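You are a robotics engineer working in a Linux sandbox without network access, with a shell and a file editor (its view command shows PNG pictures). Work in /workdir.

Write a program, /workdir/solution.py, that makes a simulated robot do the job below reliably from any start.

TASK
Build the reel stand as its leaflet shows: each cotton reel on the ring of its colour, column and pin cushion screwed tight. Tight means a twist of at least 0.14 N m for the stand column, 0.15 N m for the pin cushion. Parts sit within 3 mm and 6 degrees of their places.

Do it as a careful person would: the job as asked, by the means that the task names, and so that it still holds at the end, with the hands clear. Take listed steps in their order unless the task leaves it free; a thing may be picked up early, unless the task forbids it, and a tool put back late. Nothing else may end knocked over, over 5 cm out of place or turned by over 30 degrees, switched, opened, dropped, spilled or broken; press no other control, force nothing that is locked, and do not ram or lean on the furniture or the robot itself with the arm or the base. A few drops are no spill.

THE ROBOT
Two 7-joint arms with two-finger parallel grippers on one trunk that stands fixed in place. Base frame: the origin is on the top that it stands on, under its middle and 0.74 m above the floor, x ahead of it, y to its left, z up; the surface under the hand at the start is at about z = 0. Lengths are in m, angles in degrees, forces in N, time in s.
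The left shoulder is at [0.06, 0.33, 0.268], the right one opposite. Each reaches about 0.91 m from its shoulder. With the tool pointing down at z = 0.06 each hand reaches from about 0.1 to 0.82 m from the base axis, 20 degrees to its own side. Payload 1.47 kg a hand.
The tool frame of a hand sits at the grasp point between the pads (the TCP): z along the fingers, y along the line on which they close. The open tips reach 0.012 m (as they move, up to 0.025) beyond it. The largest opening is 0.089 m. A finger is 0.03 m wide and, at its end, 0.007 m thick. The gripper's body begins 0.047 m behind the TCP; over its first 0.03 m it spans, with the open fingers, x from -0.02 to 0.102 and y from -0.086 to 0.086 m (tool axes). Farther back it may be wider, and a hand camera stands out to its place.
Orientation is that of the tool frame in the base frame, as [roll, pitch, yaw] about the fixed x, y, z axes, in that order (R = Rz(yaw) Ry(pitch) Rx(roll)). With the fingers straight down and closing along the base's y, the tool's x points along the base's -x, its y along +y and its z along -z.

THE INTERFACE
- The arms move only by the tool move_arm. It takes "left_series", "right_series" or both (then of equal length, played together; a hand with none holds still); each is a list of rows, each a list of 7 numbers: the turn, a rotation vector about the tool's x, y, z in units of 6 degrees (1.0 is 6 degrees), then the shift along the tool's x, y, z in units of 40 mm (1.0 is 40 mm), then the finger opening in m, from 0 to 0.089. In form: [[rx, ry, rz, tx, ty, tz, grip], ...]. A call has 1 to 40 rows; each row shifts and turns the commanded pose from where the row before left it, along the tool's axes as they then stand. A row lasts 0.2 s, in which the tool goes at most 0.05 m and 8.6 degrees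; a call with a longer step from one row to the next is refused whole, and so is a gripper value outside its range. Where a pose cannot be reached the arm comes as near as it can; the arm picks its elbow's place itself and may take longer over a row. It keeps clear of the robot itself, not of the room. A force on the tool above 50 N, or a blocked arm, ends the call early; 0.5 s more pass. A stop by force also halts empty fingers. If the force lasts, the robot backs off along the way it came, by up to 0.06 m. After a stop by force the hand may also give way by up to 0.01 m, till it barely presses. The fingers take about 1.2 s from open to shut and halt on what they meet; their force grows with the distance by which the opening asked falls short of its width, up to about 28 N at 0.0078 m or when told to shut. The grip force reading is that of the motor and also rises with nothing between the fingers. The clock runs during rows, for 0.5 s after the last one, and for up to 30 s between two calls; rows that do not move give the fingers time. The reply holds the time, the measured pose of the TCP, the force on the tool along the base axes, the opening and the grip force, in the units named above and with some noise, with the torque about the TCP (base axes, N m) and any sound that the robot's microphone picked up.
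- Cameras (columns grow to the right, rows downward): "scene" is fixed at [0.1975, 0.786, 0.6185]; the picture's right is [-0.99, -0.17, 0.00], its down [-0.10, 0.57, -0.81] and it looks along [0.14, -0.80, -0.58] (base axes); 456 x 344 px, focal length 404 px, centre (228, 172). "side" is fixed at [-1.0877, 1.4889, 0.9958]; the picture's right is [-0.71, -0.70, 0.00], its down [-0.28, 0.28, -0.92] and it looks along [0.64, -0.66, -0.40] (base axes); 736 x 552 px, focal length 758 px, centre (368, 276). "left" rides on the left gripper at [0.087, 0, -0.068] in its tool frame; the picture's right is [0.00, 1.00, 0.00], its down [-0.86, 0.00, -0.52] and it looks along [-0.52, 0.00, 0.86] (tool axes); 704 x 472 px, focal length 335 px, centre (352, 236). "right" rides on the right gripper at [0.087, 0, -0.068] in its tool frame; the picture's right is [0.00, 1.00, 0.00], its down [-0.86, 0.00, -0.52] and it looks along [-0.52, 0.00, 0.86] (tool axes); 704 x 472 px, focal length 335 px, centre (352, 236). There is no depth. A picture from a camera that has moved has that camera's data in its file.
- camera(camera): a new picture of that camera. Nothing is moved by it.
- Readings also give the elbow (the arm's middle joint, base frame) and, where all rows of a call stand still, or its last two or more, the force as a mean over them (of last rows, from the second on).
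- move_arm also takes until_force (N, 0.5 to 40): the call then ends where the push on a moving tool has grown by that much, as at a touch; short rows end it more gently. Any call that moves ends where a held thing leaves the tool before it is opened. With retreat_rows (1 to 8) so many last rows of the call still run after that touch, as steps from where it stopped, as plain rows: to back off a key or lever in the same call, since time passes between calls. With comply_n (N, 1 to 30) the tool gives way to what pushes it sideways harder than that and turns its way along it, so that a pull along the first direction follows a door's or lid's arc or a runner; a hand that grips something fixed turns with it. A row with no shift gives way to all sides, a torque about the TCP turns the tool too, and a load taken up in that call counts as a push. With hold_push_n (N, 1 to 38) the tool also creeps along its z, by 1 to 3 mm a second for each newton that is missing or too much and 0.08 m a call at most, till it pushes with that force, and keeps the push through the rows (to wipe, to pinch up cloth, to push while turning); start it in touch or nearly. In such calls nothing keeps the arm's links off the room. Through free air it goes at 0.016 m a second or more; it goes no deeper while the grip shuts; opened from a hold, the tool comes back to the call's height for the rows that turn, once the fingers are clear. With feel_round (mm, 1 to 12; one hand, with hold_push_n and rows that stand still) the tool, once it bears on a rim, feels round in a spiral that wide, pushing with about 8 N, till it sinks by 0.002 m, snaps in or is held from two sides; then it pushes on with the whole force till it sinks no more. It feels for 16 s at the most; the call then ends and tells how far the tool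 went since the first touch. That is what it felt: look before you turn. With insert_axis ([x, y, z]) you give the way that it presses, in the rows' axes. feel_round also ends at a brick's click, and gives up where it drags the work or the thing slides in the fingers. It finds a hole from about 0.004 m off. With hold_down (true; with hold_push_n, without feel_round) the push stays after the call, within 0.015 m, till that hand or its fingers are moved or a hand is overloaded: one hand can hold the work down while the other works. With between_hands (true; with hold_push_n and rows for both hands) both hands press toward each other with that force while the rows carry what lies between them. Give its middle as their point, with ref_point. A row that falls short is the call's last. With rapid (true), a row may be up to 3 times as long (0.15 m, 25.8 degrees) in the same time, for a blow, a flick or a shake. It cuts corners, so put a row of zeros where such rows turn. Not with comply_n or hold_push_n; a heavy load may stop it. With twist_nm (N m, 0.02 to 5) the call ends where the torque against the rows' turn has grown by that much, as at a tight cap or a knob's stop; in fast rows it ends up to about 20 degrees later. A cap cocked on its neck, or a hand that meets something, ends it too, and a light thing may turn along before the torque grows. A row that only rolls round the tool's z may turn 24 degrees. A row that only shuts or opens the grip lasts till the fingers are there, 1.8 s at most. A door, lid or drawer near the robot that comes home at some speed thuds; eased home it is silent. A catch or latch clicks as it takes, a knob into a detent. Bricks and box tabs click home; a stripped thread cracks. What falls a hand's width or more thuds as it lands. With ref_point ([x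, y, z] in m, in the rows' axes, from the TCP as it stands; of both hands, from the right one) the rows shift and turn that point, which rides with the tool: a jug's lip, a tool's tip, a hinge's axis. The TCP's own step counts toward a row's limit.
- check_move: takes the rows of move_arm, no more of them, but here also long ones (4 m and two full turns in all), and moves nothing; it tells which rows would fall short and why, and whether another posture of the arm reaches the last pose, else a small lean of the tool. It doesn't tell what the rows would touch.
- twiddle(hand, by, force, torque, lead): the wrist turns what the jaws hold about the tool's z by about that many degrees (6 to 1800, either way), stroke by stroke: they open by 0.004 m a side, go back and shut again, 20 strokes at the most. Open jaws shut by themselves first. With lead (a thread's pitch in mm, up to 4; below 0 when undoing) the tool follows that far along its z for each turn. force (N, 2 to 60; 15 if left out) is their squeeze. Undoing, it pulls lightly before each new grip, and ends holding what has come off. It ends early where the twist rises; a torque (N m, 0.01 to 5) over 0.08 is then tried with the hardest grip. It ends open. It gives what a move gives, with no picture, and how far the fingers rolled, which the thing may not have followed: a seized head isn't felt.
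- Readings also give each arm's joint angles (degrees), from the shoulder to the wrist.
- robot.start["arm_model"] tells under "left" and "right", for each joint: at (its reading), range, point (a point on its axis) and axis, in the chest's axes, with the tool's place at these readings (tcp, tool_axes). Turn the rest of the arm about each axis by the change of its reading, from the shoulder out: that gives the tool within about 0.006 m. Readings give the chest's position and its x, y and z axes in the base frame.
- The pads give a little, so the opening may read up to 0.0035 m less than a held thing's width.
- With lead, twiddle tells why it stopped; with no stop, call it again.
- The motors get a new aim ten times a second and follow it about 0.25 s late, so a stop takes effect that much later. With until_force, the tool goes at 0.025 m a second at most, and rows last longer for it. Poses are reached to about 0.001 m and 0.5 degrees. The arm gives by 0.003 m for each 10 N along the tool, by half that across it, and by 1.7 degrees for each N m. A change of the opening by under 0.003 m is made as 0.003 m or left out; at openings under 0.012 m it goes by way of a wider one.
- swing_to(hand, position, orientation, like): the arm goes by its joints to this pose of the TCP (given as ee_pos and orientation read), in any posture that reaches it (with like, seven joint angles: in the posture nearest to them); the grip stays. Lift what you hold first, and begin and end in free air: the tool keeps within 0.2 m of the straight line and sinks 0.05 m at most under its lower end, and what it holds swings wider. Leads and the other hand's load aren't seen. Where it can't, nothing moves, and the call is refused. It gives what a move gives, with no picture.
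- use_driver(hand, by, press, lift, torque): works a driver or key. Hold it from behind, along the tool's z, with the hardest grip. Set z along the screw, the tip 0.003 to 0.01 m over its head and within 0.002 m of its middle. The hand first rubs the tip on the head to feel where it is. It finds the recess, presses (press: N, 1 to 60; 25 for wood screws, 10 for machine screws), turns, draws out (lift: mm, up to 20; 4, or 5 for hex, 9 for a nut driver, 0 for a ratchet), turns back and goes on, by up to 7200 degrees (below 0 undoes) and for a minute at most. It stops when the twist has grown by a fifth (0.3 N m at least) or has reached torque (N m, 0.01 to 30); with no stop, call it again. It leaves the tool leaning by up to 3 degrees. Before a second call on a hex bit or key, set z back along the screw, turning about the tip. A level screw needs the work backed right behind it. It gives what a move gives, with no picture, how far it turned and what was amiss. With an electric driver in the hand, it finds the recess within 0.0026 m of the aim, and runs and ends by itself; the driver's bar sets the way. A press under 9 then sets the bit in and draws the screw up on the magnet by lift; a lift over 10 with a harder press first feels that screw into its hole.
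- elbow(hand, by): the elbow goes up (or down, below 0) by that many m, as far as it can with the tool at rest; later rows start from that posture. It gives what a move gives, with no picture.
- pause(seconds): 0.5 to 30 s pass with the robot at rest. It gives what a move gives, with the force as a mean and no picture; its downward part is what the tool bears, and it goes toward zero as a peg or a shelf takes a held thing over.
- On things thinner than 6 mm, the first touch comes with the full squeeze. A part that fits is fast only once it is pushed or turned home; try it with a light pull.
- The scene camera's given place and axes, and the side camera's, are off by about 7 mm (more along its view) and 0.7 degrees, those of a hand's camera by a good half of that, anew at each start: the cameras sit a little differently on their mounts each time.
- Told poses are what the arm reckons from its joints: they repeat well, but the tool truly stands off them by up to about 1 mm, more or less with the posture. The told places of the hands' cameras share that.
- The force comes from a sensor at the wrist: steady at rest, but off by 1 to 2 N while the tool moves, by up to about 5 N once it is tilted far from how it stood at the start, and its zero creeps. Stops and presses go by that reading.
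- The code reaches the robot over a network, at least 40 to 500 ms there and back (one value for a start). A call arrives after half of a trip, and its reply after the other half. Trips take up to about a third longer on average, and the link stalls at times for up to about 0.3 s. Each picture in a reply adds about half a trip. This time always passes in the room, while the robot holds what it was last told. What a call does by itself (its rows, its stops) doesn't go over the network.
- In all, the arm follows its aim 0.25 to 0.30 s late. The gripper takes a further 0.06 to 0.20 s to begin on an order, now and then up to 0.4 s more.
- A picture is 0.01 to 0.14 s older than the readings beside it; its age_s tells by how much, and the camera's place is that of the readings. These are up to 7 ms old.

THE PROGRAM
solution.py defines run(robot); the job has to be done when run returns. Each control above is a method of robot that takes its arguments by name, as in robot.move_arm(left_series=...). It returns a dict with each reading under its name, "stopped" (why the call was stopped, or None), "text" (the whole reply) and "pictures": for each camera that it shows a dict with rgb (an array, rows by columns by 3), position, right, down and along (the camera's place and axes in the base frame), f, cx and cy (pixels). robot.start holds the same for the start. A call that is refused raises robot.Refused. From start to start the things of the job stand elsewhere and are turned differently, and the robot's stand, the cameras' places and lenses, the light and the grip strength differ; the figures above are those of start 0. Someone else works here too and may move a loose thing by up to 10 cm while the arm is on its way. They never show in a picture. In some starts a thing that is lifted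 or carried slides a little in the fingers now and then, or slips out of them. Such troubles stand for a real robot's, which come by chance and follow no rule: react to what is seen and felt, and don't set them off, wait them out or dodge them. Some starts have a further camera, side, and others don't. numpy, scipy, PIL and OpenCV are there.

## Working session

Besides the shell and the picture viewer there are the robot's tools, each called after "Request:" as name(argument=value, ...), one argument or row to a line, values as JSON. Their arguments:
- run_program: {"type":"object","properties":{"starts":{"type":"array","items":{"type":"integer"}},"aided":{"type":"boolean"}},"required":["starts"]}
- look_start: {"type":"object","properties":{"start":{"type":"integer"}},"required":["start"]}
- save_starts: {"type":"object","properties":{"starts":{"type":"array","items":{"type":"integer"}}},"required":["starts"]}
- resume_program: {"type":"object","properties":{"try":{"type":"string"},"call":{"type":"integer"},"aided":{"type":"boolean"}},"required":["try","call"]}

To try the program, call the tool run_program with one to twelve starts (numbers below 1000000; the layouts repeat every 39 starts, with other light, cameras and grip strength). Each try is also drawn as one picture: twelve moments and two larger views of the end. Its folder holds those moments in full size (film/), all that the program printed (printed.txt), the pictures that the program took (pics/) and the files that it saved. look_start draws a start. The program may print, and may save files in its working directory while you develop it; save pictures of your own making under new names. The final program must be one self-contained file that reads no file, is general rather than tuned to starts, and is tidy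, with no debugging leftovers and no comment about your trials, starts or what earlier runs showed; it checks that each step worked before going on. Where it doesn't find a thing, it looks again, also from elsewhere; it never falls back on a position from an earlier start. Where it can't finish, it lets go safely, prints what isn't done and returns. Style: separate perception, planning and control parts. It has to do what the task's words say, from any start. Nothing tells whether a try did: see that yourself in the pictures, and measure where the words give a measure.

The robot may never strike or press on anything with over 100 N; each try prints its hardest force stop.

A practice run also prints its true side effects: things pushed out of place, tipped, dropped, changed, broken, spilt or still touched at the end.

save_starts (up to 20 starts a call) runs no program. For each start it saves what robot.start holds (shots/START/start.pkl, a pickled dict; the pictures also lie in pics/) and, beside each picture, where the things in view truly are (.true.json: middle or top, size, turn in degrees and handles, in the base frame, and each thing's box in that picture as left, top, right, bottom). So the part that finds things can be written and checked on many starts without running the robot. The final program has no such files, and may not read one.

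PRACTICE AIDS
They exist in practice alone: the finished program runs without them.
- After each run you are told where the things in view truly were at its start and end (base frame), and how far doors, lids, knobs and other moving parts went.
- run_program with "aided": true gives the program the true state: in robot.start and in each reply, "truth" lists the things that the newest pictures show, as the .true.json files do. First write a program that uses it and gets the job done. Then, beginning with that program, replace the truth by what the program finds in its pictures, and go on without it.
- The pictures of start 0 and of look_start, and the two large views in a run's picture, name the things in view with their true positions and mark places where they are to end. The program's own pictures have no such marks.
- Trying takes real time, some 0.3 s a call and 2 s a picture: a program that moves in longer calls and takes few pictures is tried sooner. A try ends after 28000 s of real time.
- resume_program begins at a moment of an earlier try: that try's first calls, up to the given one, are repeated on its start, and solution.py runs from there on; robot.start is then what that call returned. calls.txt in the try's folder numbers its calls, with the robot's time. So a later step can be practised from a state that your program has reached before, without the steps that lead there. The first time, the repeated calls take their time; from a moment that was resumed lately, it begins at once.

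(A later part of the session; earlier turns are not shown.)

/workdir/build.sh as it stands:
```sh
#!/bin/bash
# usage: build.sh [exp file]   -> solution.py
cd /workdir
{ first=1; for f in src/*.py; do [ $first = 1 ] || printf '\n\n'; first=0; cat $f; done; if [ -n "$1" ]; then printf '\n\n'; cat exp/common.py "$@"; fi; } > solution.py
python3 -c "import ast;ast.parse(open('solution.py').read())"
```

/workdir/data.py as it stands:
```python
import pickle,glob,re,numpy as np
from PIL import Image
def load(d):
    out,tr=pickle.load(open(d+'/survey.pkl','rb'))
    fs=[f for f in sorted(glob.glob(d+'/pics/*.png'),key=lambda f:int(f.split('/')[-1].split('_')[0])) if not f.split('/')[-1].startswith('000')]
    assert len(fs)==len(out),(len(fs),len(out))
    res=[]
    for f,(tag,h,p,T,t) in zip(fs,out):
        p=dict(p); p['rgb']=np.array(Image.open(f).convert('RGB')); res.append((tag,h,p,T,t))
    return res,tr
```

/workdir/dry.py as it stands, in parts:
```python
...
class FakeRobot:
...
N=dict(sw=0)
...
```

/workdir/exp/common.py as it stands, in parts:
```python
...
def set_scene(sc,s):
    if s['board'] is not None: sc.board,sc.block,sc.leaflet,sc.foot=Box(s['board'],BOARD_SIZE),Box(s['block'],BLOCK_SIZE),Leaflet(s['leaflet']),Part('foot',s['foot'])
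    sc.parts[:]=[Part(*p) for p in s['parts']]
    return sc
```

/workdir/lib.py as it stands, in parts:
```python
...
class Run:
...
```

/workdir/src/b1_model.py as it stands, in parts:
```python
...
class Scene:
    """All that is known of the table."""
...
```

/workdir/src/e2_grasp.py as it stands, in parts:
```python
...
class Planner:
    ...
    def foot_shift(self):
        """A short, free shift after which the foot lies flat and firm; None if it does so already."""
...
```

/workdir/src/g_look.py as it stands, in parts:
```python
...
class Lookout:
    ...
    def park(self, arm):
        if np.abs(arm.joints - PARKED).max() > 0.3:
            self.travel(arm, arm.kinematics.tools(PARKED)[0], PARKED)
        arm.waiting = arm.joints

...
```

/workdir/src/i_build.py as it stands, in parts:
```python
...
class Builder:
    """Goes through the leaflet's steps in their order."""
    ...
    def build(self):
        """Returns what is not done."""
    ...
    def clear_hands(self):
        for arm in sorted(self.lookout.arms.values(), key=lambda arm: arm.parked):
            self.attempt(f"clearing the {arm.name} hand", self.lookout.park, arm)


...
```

```bash
cd /workdir && cat dry.py | head -150; cat exp/log.py; cat exp/drop2.py; cat t_case.py
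```

```text
from lib import *
import sys,time
START=pickle.load(open('shots/0/start.pkl','rb'))
class FakeRobot:
    class Refused(Exception): pass
    def __init__(s,st): s.start=st
N=dict(sw=0)
def f_move(self,T=None,**o):
    for t in ([] if T is None else [T]):
        n=int(separation(self.aim,t)[0]/0.03)+1; a=self.aim
        for k in range(1,n+1):
            q,ok=self.kinematics.solve(between(a,t,k/n),self.joints[None],margin=0.02); self.joints=q[0]
        if not ok[0]: print('   MOVE SHORT',t[:3,3])
        self.aim=self.pose=t
    self.opening=self.grip if self.grip>0 else 0.03; self.stopped=None
    return True
def f_swing(self,t,q): self.joints=q; self.aim=self.pose=t; N['sw']+=1
Arm.move=f_move; Arm.swing=f_swing; Arm.pause=lambda s,x=0:None; Arm.holding=property(lambda s:bool(s.load)); Arm.twiddle=lambda s,*a:(0,True)
Lookout.look=lambda s,a:None; Lookout.confirm=lambda *a:None; Lookout.is_home=lambda *a:True; Lookout.read_foot=lambda *a,**k:False
def rl(s,arm): arm.load.pose=arm.pose@arm.grasp.hold
Lookout.read_load=rl; import lib; lib.recolour=lambda *a:False; Lookout.calibrate=lambda s,*a:s.scene.move_foot(s.scene.levelled(s.scene.foot.pose))
def insp(s,part):
    v=[]
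    for arm in s.arms_near(part.middle): v+=s.close_views(arm,part.middle,2-len(v),[part])
    if len(v)<2: print('   only',len(v),'views of',part.name,part.middle)
    s.close_ups={part:v}; return True
Lookout.inspect=insp
def ph(s,arm): arm.move(arm.grasp.aligned(arm.aim,s.scene.seat(arm.load,FITTINGS[arm.load.kind].thread)))
Handler.press_home=ph
_sd=Handler.set_down
def sd(s,arm,tilt):
    p=arm.load; _sd(s,arm,tilt); p.pose=rest_pose(p.shape,s.scene,p.middle,bearing(p.axis),tilt)
Handler.set_down=sd
_plan=Planner.plan
def plan(s,part):
    t=time.time(); p=_plan(s,part); t=time.time()-t
    if not p: print('   NO PLAN',part.name,part.middle,round(part.tilt),round(t,1))
    elif p.cost>7.5 or t>15 or (p.tilt is not None and part.tilt>25 and abs(p.tilt-part.tilt)<25): print('   plan',part.name,part.middle,round(part.tilt),'->',p.tilt,p.arm.name,'cost %.1f (g %.1f pick %.1f) lean %.0f t %.1f'%(p.cost,p.grasp.cost,p.reach.cost,p.grasp.lean,t))
    return p
Planner.plan=plan
import json
def layout(k,rng):
    tr={}
    for f in glob.glob(f'shots/{k}/pics/*.true.json')+glob.glob(f'shots/{k}/*.true.json'):
        j=json.load(open(f)); j=j if isinstance(j,list) else j.get('things',j)
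        for t in j: tr[(t['name'],tuple(t['centre']))]=t
    ts=true_scene(list(tr.values()))
    for p,c in zip(sorted(ts.all('pin'),key=lambda p:p.pose[1,3]),COLOURS): p.colour=c
    for p,c in zip(ts.all('reel'),COLOURS): p.colour=c
    if ts.foot.tilt>2: ts.foot.pose=pose(ts.foot.middle*[1,1,0]+[0.002,0,0.008],axes_along(turn(EY,-6)@UP,ts.foot.pose[:3,0]))
    for p in ts.parts:
        if p.tilt>3:
            m,best=p.middle,None
            for az in rng.permutation(72)*5:
                q=replace(p,pose=rest_pose(p.shape,ts,m,az,p.tilt)); pts=np.vstack([q.hull(),np.linspace(q.at(0),q.at(q.shape.height),8)])
                c=max(0,abs(q.middle[2]-m[2])-0.0015)+max(0,-min(o.distance(pts).min() for o in ts.things([p])))
                if best is None or c<best[0]-1e-4: best=(c,q.pose)
            p.pose=best[1]
    return ts
if __name__=='__main__':
  for k in map(int,sys.argv[1:]):
    t0=time.time(); N['sw']=0; ts=layout(k,np.random.default_rng(k)); b=Builder(FakeRobot(pickle.load(open(f'shots/{k}/start.pkl','rb')))); b.ROUNDS=1
    set_scene(b.scene,scene_state(ts)); b.scene.parts.append(Part('peg',pose(),fitted=True)); b.scene.move_foot(b.scene.foot.pose)
    lo=b.lookout; print('layout',k,'shift',b.planner.foot_shift())
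    lo.park(lo.arms['left']); lo.park(lo.arms['right']); lo.survey=lambda:None
    m=b.build(); b.clear_hands(); print('   missing',m[:2],'swings',N['sw'],'t',round(time.time()-t0),flush=True)
# ---- development logging
_S=dict(n=0,truth=[],t=0,calls=0,lo=None)
def L(*a):
    with open('log.txt','a') as f: print('%5.0f c%d p%d'%(_S['t'],_S['calls'],_S['n']),*a,file=f)
def mm(v): return '('+','.join('%.1f'%(x*1000) for x in v)+')'
def terr(part,place=None):
    p=part if place is None else replace(part,pose=place)
    c=[t for t in _S['truth'] if KINDS.get(t['name'])==p.kind]
    if not c: return ''
    t=min(c,key=lambda t:np.linalg.norm(np.array(t['centre'])-p.middle))
    return 'err%s tilt %.0f/%.0f'%(mm(p.middle-t['centre']),p.tilt,t['tilt'])
def wrap(owner,name,after=None,before=None):
    g=globals(); f=getattr(owner,name) if owner else g[name]
    def w(*a,**k):
        if before: before(*a,**k)
        t=_time.process_time(); r=f(*a,**k); _S['dt']=_time.process_time()-t
        if after: after(r,*a,**k)
        return r
    if owner: setattr(owner,name,w)
    else: g[name]=w
def _ord(self,control,**k):
    _S['calls']+=1
    try: _ord0(self,control,**k)
    except Refusal as e:
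        L('REFUSED',self.name,{x:(np.round(v,3).tolist() if x in('position','like') else '') for x,v in k.items()},str(e)[:200]); raise
    _S['t']=self.reply['time']
    txt=[l for l in note(self) if l.strip() and not l.startswith('truth')]
    if self.stopped or len(txt)>0: L('  reply',self.name,[x for x in k if 'series' not in x],mm(self.pose[:3,3]),'op %.4f'%self.opening,'F',np.round(self.reply[self.name+'_ft_force'],1),' | '.join(txt).replace('the force on the tool changed by as much as was asked','TOUCH').split('; the commanded')[0][:330])
_ord0=Arm._order; Arm._order=_ord
def _pic(self):
    r=self.robot.camera(camera=self.name); _S['calls']+=1; _S['truth']=r.get('truth',[]); return r['pictures'][self.name]
Arm.picture=_pic
def _look(v,lo,arm):
    v.n=_S['n']
    with open('views.pkl','ab') as f:
        pickle.dump(dict(n=_S['n'],hand=arm.name,tool=v.tool,opening=v.opening,mount=v.camera.mount,cast=v.camera.cast,hulls=v.robot_hulls,f=v.focal,c=v.centre,truth=_S['truth'],scene=scene_state(lo.scene),load=arm.load and (lo.scene.parts.index(arm.load) if arm.load in lo.scene.parts else -1),hold=arm.load and arm.grasp.hold,call=_S['calls'],joints=arm.joints),f)
    _S['n']+=1
wrap(Lookout,'look',_look)
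def ns(views): return [v.n for v in views] if len(views)<5 else '%d..%d'%(views[0].n,views[-1].n)
wrap(None,'find_part',lambda r,views,sc,p,*a:L('find',p.name,ns(views),mm(carry(r[0],p.shape.middle)),'m %.2f'%r[1],terr(p,r[0]) if len(views)<5 else 'tilt %.0f'%replace(p,pose=r[0]).tilt))
wrap(None,'find_on_mates',lambda r,views,sc,p:r[1]>0.2 and L('onmate',p.name,ns(views),'off',mm(carry(inverse(sc.seat(p)),carry(r[0],p.shape.middle))-p.shape.middle),'m %.2f'%r[1],terr(p,r[0])))
wrap(None,'find_lodged',lambda r,views,sc,p,h:L('LODGED',p.name,getattr(h,'kind','block'),ns(views),mm(carry(r[0],p.shape.middle)),'m %.2f'%r[1],terr(p,r[0]),'dt %.0f'%_S['dt']))
wrap(None,'find_in_hand',lambda r,view,p,hold:L('inhand',p.name,view.n,'shift',mm(carry(r[0],p.shape.middle)-carry(hold,p.shape.middle)),'ang %.1f'%angle_between(r[0][:3,2],hold[:3,2]),'m %.2f'%r[1],terr(p,view.tool@r[0]),'| before',terr(p,view.tool@hold)))
wrap(Lookout,'is_home',lambda r,lo,views,p:L('is_home',p.name,r))
wrap(Lookout,'confirm',lambda r,lo,arm,p:L('confirmed',p.name,terr(p),'m %.2f'%_S['pm']))
wrap(None,'polished',lambda r,*a:_S.update(pm=r[1]))
wrap(None,'fit_outline',lambda r,*a,**k:_S.update(fit=r))
wrap(Lookout,'read_foot',lambda r,lo,views,*a,**k:L('foot',ns(views),mm(lo.scene.foot.middle),'yaw %.1f'%bearing(lo.scene.foot.pose[:3,0]),'sup %.2f n %d'%(_S['fit'].support,_S['fit'].count),terr(lo.scene.foot),'MOVED' if r else ''))
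wrap(Lookout,'calibrate',lambda r,lo,*a:L('calib',*[(mm((x.camera.mount-CAMERA_MOUNT)[:3,3]),'%.2f deg'%separation(x.camera.mount,CAMERA_MOUNT)[1]) for x in lo.arms.values()],terr(lo.scene.foot)))
for _n in ('find_board','find_block','find_leaflet','find_foot'): wrap(None,_n,lambda r,*a,_n=_n:L(_n,mm(r[0].pose[:3,3]),'%.0f'%bearing(r[0].pose[:3,0]),'m %.2f'%r[1]))
wrap(Planner,'plan',lambda r,pl,p:L('PLAN',p.name,mm(p.middle),'t%.0f az%.0f'%(p.tilt,bearing(p.axis)),'->',r and (r.tilt,r.arm.name,'cost %.1f lean %.0f open %.3f'%(r.cost,r.grasp.lean,r.grasp.opening)),'dt %.0f'%_S['dt']))
wrap(Handler,'press_home',lambda r,h,arm:L('press_home',arm.holding and h.gone_in(arm),'z over seat',mm(carry(inverse(h.scene.seat(arm.load)),(arm.pose@arm.grasp.hold)[:3,3]))))
wrap(None,'find_on_rim',lambda r,view,p,hold,h:L('onrim',p.name,view.n,'shift',mm((view.tool@r[0]-view.tool@hold)[:3,3]),'ang %.1f'%angle_between(r[0][:3,2],hold[:3,2]),'m %.2f'%r[1],terr(p,view.tool@r[0]),'| before',terr(p,view.tool@hold)))
wrap(None,'recolour',lambda r,views,sc,p:r and L('RECOLOUR',p.name))
wrap(Handler,'drag_foot',before=lambda h,s:L('DRAG',mm(s)))
wrap(Arm,'set_grip',lambda r,arm,o:o==0 and L('shut',arm.name,mm(arm.pose[:3,3]),'op %.4f'%arm.opening))
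wrap(Handler,'recover',before=lambda h:L('RECOVER',repr(sys.exc_info()[1]),[f.name for f in traceback.extract_tb(sys.exc_info()[2]) if f.name not in('w','attempt')]))
wrap(Lookout,'sweep',before=lambda lo:L('SWEEP'))
import sys
_run=run
def run(robot):
    try: _run(robot)
    except Exception:
        L(traceback.format_exc()); print(traceback.format_exc()[-900:])
    L('END cpu %.0f'%_time.process_time()); print('robot time %.0f calls %d pics %d cpu %.0f'%(_S['t'],_S['calls'],_S['n'],_time.process_time()))
# ---- development: let go of loads over the stand or the block, to practise the recovery
_D=dict(rng=None,plan=None,lifts={},armed=None)
def _let_go(arm):
    L('DROP',arm.load.name,mm(arm.pose[:3,3]))
    arm.set_grip(min(arm.opening+0.012,WIDE_OPEN)); arm.set_grip(0.0)
    raise Setback('dropped on purpose')
_take0=Handler.take
def _take(h,plan,part):
    if _D['rng'] is None:
        _D['rng']=rng=np.random.default_rng(int(abs(h.lookout.arms['left'].robot.start['left_ee_pos'][0])*1e4))
        _D['plan']={('pin',int(rng.integers(2))):'lift',('pin',3+int(rng.integers(3))):'stand',('reel',1+int(rng.integers(4))):'stand',(str(rng.choice(['thimble','dish','cushion'])),0):'stand'}
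        L('DROPPLAN',_D['plan'])
    _take0(h,plan,part)
    _D['armed']=None
    if plan.tilt is None:
        k=_D['lifts'].get(part.kind,0); _D['lifts'][part.kind]=k+1
        _D['armed']=_D['plan'].get((part.kind,k))
    if _D['armed']=='lift':
        _D['armed']=None; arm=plan.arm
        arm.glide(shifted(arm.aim,0.01*UP+0.012*heading(360*_D['rng'].random()))); _let_go(arm)
Handler.take=_take
def _over(r,h,arm):
    if _D['armed']=='stand':
        _D['armed']=None; rng=_D['rng']
        inward=(h.scene.foot.middle-(arm.pose@arm.grasp.hold)[:3,3])*[1,1,0]
        arm.glide(shifted(arm.aim,0.02*UP)); arm.glide(shifted(arm.aim,0.3*inward+0.02*rng.random()*heading(360*rng.random()))); _let_go(arm)
wrap(Handler,'bring_over_seat',_over)
from stress import *
def case(d,n,kind,colour=None):
    r=Run(d); k=int(d.split('start')[-1])%39
    b=Builder(FakeRobot(pickle.load(open(f"shots/{k}/start.pkl",'rb')))); set_scene(b.scene,r.recs[n if n>=0 else len(r.recs)+n]['scene'])
    for a in b.lookout.arms.values(): a.joints=a.waiting=PARKED; a.pose=a.aim=a.kinematics.tools(PARKED)[0]
    return b,next(p for p in b.scene.all(kind) if not p.fitted and colour in (None,p.colour))
```

```bash
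cd /workdir && export OMP_NUM_THREADS=1 OPENBLAS_NUM_THREADS=1 && ./build.sh && (timeout 560 python3 dry.py 0 3 6 19 > dryA.txt 2>&1 & timeout 560 python3 dry.py 23 24 28 37 > dryB.txt 2>&1; wait; cat dryA.txt dryB.txt)
```

```text
layout 0 shift [ 0.046 -0.006  0.   ]
   missing [] swings 89 t 20
layout 3 shift None
   plan column [0.464  0.046  0.0249] 91 -> 90 right cost 4.4 (g 0.6 pick 2.9) lean 90 t 2.8
   missing [] swings 115 t 43
layout 6 shift None
   plan column [0.46   0.344  0.0159] 91 -> 90 left cost 1.6 (g 0.0 pick 0.7) lean 90 t 2.4
   plan purple reel [0.497  0.058  0.0232] 63 -> 0 left cost 12.3 (g 3.0 pick 8.6) lean 62 t 5.4
   missing [] swings 127 t 52
layout 19 shift [0.036 0.    0.   ]
   plan column [0.53   0.073  0.0159] 91 -> 90 left cost 4.9 (g 0.9 pick 3.4) lean 90 t 4.0
   plan yellow reel [ 0.163  -0.318   0.0148] 90 -> 0 right cost 9.0 (g 2.2 pick 6.3) lean 60 t 7.9
   plan thimble [ 0.268 -0.458  0.02 ] 0 -> None right cost 8.8 (g 1.4 pick 2.1) lean 12 t 6.6
   missing [] swings 110 t 47
layout 23 shift None
   NO PLAN column [0.484  0.009  0.0198] 98 14.3
Setback with the column: there is no way to take it.
   NO PLAN column [0.484  0.009  0.0198] 98 12.2
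Setback with the column: there is no way to take it.
   missing ['the column', 'the pin for the purple ring'] swings 11 t 28
layout 24 shift None
   missing [] swings 105 t 28
layout 28 shift [0.046 0.006 0.   ]
   plan column [0.215  0.147  0.0249] 91 -> 90 right cost 0.9 (g 0.0 pick 0.2) lean 90 t 4.1
   missing [] swings 95 t 33
layout 37 shift None
   plan thimble [ 0.132  -0.163   0.0095] 90 -> 90 left cost 3.6 (g 1.3 pick 2.2) lean 82 t 4.7
   plan cushion [ 0.042  -0.211   0.0224] 73 -> 0 right cost 8.9 (g 1.4 pick 6.4) lean 66 t 5.6
   missing [] swings 111 t 37
```

```bash
cd /workdir && cat lib.py | head -80; ls runs | tr '\n' ' '; cat stress.py
```

```text
import glob
for _f in sorted(glob.glob('/workdir/src/*.py'))+['/workdir/exp/common.py']: exec(compile(open(_f).read(),_f,'exec'))
from vis import save
from data import load
def overlay(view,things,pad=12,size=360,outline=None,body=None):
    """crop around things[0] with its model edges"""
    E=[carry(t.pose,visible_edges(view,t,t.pose,outline or (foot_edges if t.kind=='foot' else turned_edges),()).points) for t in things]
    if not len(E[0]): return np.zeros((size,size,3),np.uint8)
    uv=view.project(E[0]); c=(uv.min(0)+uv.max(0))/2; r=(uv.max(0)-uv.min(0)).max()/2+pad; k=size/(2*r)
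    M=np.array([[k,0,k*(r-c[0]+0.5)-0.5],[0,k,k*(r-c[1]+0.5)-0.5]])
    im=cv2.warpAffine(view.rgb,M,(size,size),flags=cv2.INTER_CUBIC)
    for e in E:
        for p in (view.project(e)-c+r)*k-0.5: cv2.circle(im,tuple(np.round(p*16).astype(int).tolist()),14,(0,255,255),-1,cv2.LINE_AA,4)
    return im
from PIL import Image
class Run:
    def __init__(s,d):
        s.d=f'/workdir/runs/{d}' if not d.startswith('/') else d; s.recs=[]
        with open(s.d+'/views.pkl','rb') as f:
            while True:
                try: s.recs.append(pickle.load(f))
                except EOFError: break
        s.pics=[p for p in sorted(glob.glob(s.d+'/pics/*.png'),key=lambda p:int(p.split('/')[-1].split('_')[0])) if not p.split('/')[-1].startswith('000_')]
        s.cams={}
        for r in s.recs: s.cams[r['hand']]=Camera(r['mount'],r['cast'])
    def view(s,n):
        r=s.recs[n]; v=View(dict(rgb=np.array(Image.open(s.pics[n]).convert('RGB')),f=r['f'],cx=r['c'][0],cy=r['c'][1]),s.cams[r['hand']],r['tool'],r['opening'],r['hulls']); v.n=n; v.truth=r['truth']; return v
    def scene(s,n): return set_scene(Scene(),s.recs[n]['scene'])
def terr(p,truth,place=None):
    p=p if place is None else replace(p,pose=place)
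    c=[t for t in truth if KINDS.get(t['name'])==p.kind]
    if not c: return np.full(3,np.nan)
    t=min(c,key=lambda t:np.linalg.norm(np.array(t['centre'])-p.middle)); return (p.middle-t['centre'])*1000
import time, sys
003_start0 004_start0 005_start2 006_start7 007_start39 007_start42 007_start45 007_start54 007_start57 007_start76 008_start7 009_start7 010_start7 011_start7 012_start7 013_start0 013_start7 014_start0 014_start1 014_start7 014_start9 015_start9 016_start15 016_start16 016_start3 016_start4 016_start6 016_start7 017_start10 017_start12 017_start14 017_start18 017_start2 017_start23 017_start5 017_start8 018_start17 018_start19 018_start24 018_start28 018_start30 018_start31 018_start36 018_start37 019_start19 019_start24 019_start28 019_start36 019_start37 020_start401 020_start403 020_start410 020_start411 020_start412 020_start415 020_start416 021_start417 021_start419 021_start422 021_start423 021_start424 021_start425 021_start428 022_start1001 022_start1010 022_start1033 023_start501 023_start503 023_start505 023_start508 023_start512 023_start516 023_start520 023_start527 """displace one part at random and see whether it can be planned for"""
from dry import *
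import dry; Planner.plan=dry._plan
def prepare(k,rng,kind,colour):
    ts=layout(k,rng); b=Builder(FakeRobot(pickle.load(open(f'shots/{k}/start.pkl','rb'))))
    set_scene(b.scene,scene_state(ts)); sc=b.scene; sc.parts.append(Part('peg',pose(),fitted=True)); sc.move_foot(sc.foot.pose)
    for a in b.lookout.arms.values(): a.joints=a.waiting=PARKED; a.pose=a.aim=a.kinematics.tools(PARKED)[0]
    sh=b.planner.foot_shift()
    if sh is not None: sc.foot.pose=shifted(sc.foot.pose,sh)
    order=list(FITTINGS)
    for p in sc.parts:
        if p.kind in order and order.index(p.kind)<order.index(kind): p.fitted=True
    sc.move_foot(sc.levelled(sc.foot.pose))
    return b,next(p for p in sc.all(kind) if p.colour==colour)
def restore(c):
    b=Builder(FakeRobot(pickle.load(open(f"shots/{c['k']}/start.pkl",'rb')))); set_scene(b.scene,c['scene'])
    for a in b.lookout.arms.values(): a.joints=a.waiting=PARKED; a.pose=a.aim=a.kinematics.tools(PARKED)[0]
    return b,b.scene.parts[c['index']]
def near(b,p):
    sc=b.scene; H=p.hull()
    d=[(float(o.distance(H).min()),getattr(o,'kind',type(o).__name__)) for o in sc.things([p])]+[(float(b.lookout.space.stand_gap(spheres(H,0)[None])[0]),'robot')]
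    return ' '.join('%s %.0f'%(n,x*1000) for x,n in sorted(d)[:3])
if __name__=='__main__':
  for seed in range(int(sys.argv[1]),int(sys.argv[2])):
    rng=np.random.default_rng(seed); k=int(rng.integers(39)); kind=rng.choice(['column','column','reel','reel','reel','thimble','dish','cushion','pin'])
    b,p=prepare(k,rng,kind,rng.choice(COLOURS) if kind in('reel','pin') else ''); sc=b.scene; m=p.middle
    tilt=p.tilt if rng.random()<0.7 else {'reel':90,'thimble':90,'cushion':70}.get(kind,p.tilt)
    if kind=='pin': tilt=90; m=(m+sc.foot.middle)/2
    if kind=='dish': tilt=0
    for _ in range(200):
        p.pose=rest_pose(p.shape,sc,m+0.1*np.sqrt(rng.random())*heading(rng.random()*360),rng.random()*360,tilt); H=np.vstack([p.hull(),np.linspace(p.at(0),p.at(p.shape.height),9)])
        if min(o.distance(H).min() for o in sc.things([p]))>(0.0 if kind=='pin' else 0.008) and b.lookout.space.stand_gap(spheres(H,0)[None])[0]>0.02 and (kind=='pin' or p.middle[2]<0.045) and np.ptp(sc.floor(H))<0.012: break
    t=time.time(); pl=b.planner.plan(p)
    print(seed,'L%d'%k,kind,(p.middle*1000).round(),'t%.0f az%.0f'%(p.tilt,bearing(p.axis)),near(b,p),'->',pl and '%s %s cost %.1f'%(pl.tilt,pl.arm.name,pl.cost),'%.0fs'%(time.time()-t),flush=True)
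    if not pl or pl.cost>10: pickle.dump(dict(k=k,scene=scene_state(sc),index=sc.parts.index(p)),open(f'cases/{seed}.pkl','wb'))
```

```bash
cd /workdir && cat > dry3.py <<'EOF'
"""dry run from the scenes that recorded surveys gave"""
from dry import *
import os
def recorded(k):
    ds=[d for d in sorted(glob.glob('runs/0*_start*')) if os.path.exists(d+'/views.pkl') and int(d.split('start')[-1])%39==k]
    for d in ds[::-1]:
        r=Run(os.path.abspath(d))
        for rec in r.recs:
            sc=set_scene(Scene(),rec['scene'])
            if len(sc.parts)>=15 and not any(p.lost for p in sc.parts):
                # refine with the first scene in which the column has been inspected
                return d,r,rec['n']
def prep(k):
    d,r,n=recorded(k)
    m=n
    while m+1<len(r.recs) and r.recs[m+1]['load'] is None and m<n+8: m+=1
    b=Builder(FakeRobot(pickle.load(open(f'shots/{k}/start.pkl','rb')))); b.ROUNDS=1
    set_scene(b.scene,r.recs[min(m,n+2)]['scene'])
    return d,b
if __name__=='__main__':
  for k in map(int,sys.argv[1:]):
    t0=time.time(); N['sw']=0; d,b=prep(k)
    lo=b.lookout; print('layout',k,d,'shift',b.planner.foot_shift())
    lo.park(lo.arms['left']); lo.park(lo.arms['right']); lo.survey=lambda:None
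    m=b.build(); b.clear_hands(); print('   missing',m[:2],'swings',N['sw'],'t',round(time.time()-t0),flush=True)
EOF
export OMP_NUM_THREADS=1 OPENBLAS_NUM_THREADS=1; (timeout 1500 python3 dry3.py 23 $(seq 0 18) > dryA.txt 2>&1 & timeout 1500 python3 dry3.py 19 20 21 22 $(seq 24 38) > dryB.txt 2>&1; wait; cat dryA.txt dryB.txt)
```

```text
layout 23 runs/017_start23 shift None
   missing [] swings 96 t 22
layout 0 runs/014_start0 shift [0.016 0.    0.   ]
   missing [] swings 87 t 14
layout 1 runs/023_start508 shift None
   missing [] swings 104 t 24
layout 2 runs/017_start2 shift None
   plan column [ 0.1198 -0.0388  0.0197] 98 -> 90 left cost 2.6 (g 1.0 pick 1.3) lean 109 t 3.5
   missing [] swings 103 t 27
layout 3 runs/016_start3 shift None
   plan column [0.4635 0.0461 0.0243] 90 -> 90 right cost 3.5 (g 1.2 pick 1.4) lean 90 t 3.3
   missing [] swings 104 t 32
layout 4 runs/016_start4 shift None
   plan column [ 0.1712 -0.0055  0.0198] 97 -> 90 left cost 1.5 (g 0.2 pick 0.6) lean 86 t 2.9
   missing [] swings 89 t 17
layout 5 runs/023_start512 shift None
   missing [] swings 107 t 33
layout 6 runs/016_start6 shift None
   missing [] swings 121 t 47
layout 7 runs/016_start7 shift None
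   NO PLAN thimble [0.2864 0.026  0.0457] 125 13.0
Setback with the thimble: there is no way to take it.
   NO PLAN thimble [0.2864 0.026  0.0457] 125 12.2
Setback with the thimble: there is no way to take it.
   missing ['the thimble', 'the dish'] swings 70 t 46
layout 8 runs/017_start8 shift None
   plan red reel [ 0.1578 -0.3264  0.0138] 90 -> 0 right cost 11.0 (g 1.7 pick 6.0) lean 53 t 9.8
   plan thimble [ 0.228  -0.3629  0.0106] 0 -> None right cost 7.5 (g 1.4 pick 4.0) lean 12 t 9.1
   missing [] swings 90 t 34
layout 9 runs/023_start516 shift None
   missing [] swings 93 t 27
layout 10 runs/017_start10 shift None
   missing [] swings 98 t 41
layout 11 runs/020_start401 shift None
   plan column [0.3474 0.2417 0.0243] 90 -> 90 right cost 2.8 (g 0.8 pick 1.3) lean 98 t 2.9
   missing [] swings 90 t 21
layout 12 runs/017_start12 shift None
   plan red reel [ 0.4723 -0.1516  0.0146] 91 -> 90 right cost 2.4 (g 0.6 pick 1.5) lean 90 t 3.9
   MOVE SHORT [ 0.3377 -0.2547  0.0532]
   MOVE SHORT [ 0.3377 -0.2547  0.0372]
   missing [] swings 119 t 34
layout 13 runs/023_start520 shift None
   plan column [0.1442 0.1641 0.0154] 91 -> 90 right cost 2.5 (g 0.3 pick 1.8) lean 90 t 13.9
   missing [] swings 92 t 30
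layout 14 runs/017_start14 shift None
   plan blue reel [ 0.4929 -0.2671  0.0143] 89 -> 90 right cost 2.4 (g 0.6 pick 1.0) lean 89 t 5.8
   missing [] swings 90 t 26
layout 15 runs/016_start15 shift None
   plan cushion [ 0.168  -0.3752  0.0226] 65 -> 70 right cost 3.6 (g 0.8 pick 1.9) lean 98 t 3.5
   missing [] swings 101 t 24
layout 16 runs/016_start16 shift None
   plan column [0.1332 0.1123 0.0189] 98 -> 90 right cost 0.8 (g 0.0 pick 0.4) lean 94 t 3.7
   missing [] swings 105 t 29
layout 17 runs/018_start17 shift None
   missing [] swings 99 t 20
layout 18 runs/017_start18 shift None
   missing [] swings 120 t 28
layout 19 runs/019_start19 shift None
   plan column [0.5303 0.0724 0.0164] 92 -> 90 right cost 4.6 (g 0.6 pick 3.4) lean 91 t 3.8
   plan thimble [ 0.2684 -0.458   0.0203] 1 -> None right cost 9.2 (g 1.9 pick 2.4) lean 12 t 8.0
   missing [] swings 101 t 38
layout 20 runs/023_start527 shift None
   missing [] swings 106 t 23
layout 21 runs/020_start411 shift None
   missing [] swings 94 t 32
layout 22 runs/020_start412 shift None
   missing [] swings 101 t 18
layout 24 runs/019_start24 shift None
   plan column [0.1753 0.027  0.024 ] 91 -> 90 left cost 7.6 (g 1.3 pick 6.0) lean 106 t 4.0
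   plan cushion [ 0.1158 -0.2375  0.0289] 166 -> 70 right cost 9.2 (g 0.8 pick 2.8) lean 126 t 7.3
   missing [] swings 106 t 25
layout 25 runs/020_start415 shift None
   plan column [0.2161 0.2442 0.0239] 91 -> 90 right cost 4.3 (g 1.0 pick 2.1) lean 106 t 5.9
   missing [] swings 97 t 31
layout 26 runs/020_start416 shift None
   plan column [0.0983 0.1351 0.0164] 90 -> 90 right cost 2.2 (g 0.0 pick 0.9) lean 90 t 3.3
   missing [] swings 97 t 28
layout 27 runs/021_start417 shift None
   plan column [0.2565 0.143  0.024 ] 92 -> 90 right cost 2.2 (g 0.6 pick 0.8) lean 91 t 3.9
   missing [] swings 91 t 26
layout 28 runs/019_start28 shift [0.02 0.   0.  ]
   missing [] swings 83 t 24
layout 29 runs/021_start419 shift [0.016 0.    0.   ]
   plan column [0.3541 0.051  0.0244] 90 -> 90 right cost 1.3 (g 0.3 pick 0.4) lean 90 t 3.3
   missing [] swings 105 t 33
layout 30 runs/018_start30 shift None
   plan column [0.1703 0.0725 0.0243] 92 -> 90 right cost 2.8 (g 0.6 pick 1.1) lean 91 t 4.5
   plan thimble [ 0.1552 -0.2458  0.0203] 1 -> None right cost 8.9 (g 2.3 pick 4.0) lean 25 t 4.2
   missing [] swings 95 t 40
layout 31 runs/018_start31 shift [0.036 0.    0.   ]
   missing [] swings 108 t 27
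layout 32 runs/021_start422 shift None
   plan column [0.0749 0.1294 0.0164] 90 -> 90 right cost 2.7 (g 0.3 pick 1.4) lean 90 t 9.5
   missing [] swings 104 t 34
layout 33 runs/023_start501 shift None
   missing [] swings 90 t 15
layout 34 runs/021_start424 shift None
   plan column [0.2911 0.3892 0.016 ] 91 -> 90 left cost 4.6 (g 0.6 pick 3.5) lean 90 t 5.2
   missing [] swings 111 t 28
layout 35 runs/023_start503 shift None
   missing [] swings 96 t 18
layout 36 runs/019_start36 shift None
   plan thimble [ 0.4917 -0.1102  0.0102] 89 -> 90 right cost 4.2 (g 1.6 pick 2.2) lean 90 t 2.4
   missing [] swings 97 t 18
layout 37 runs/023_start505 shift None
   plan cushion [ 0.0428 -0.21    0.0245] 70 -> 0 right cost 9.6 (g 1.4 pick 7.3) lean 65 t 5.5
   missing [] swings 111 t 29
layout 38 runs/021_start428 shift None
   missing [] swings 103 t 25
```

```bash
cd /workdir && cp -r src src_ctx9 && ./build.sh exp/log.py
```

```text
(no output)
```

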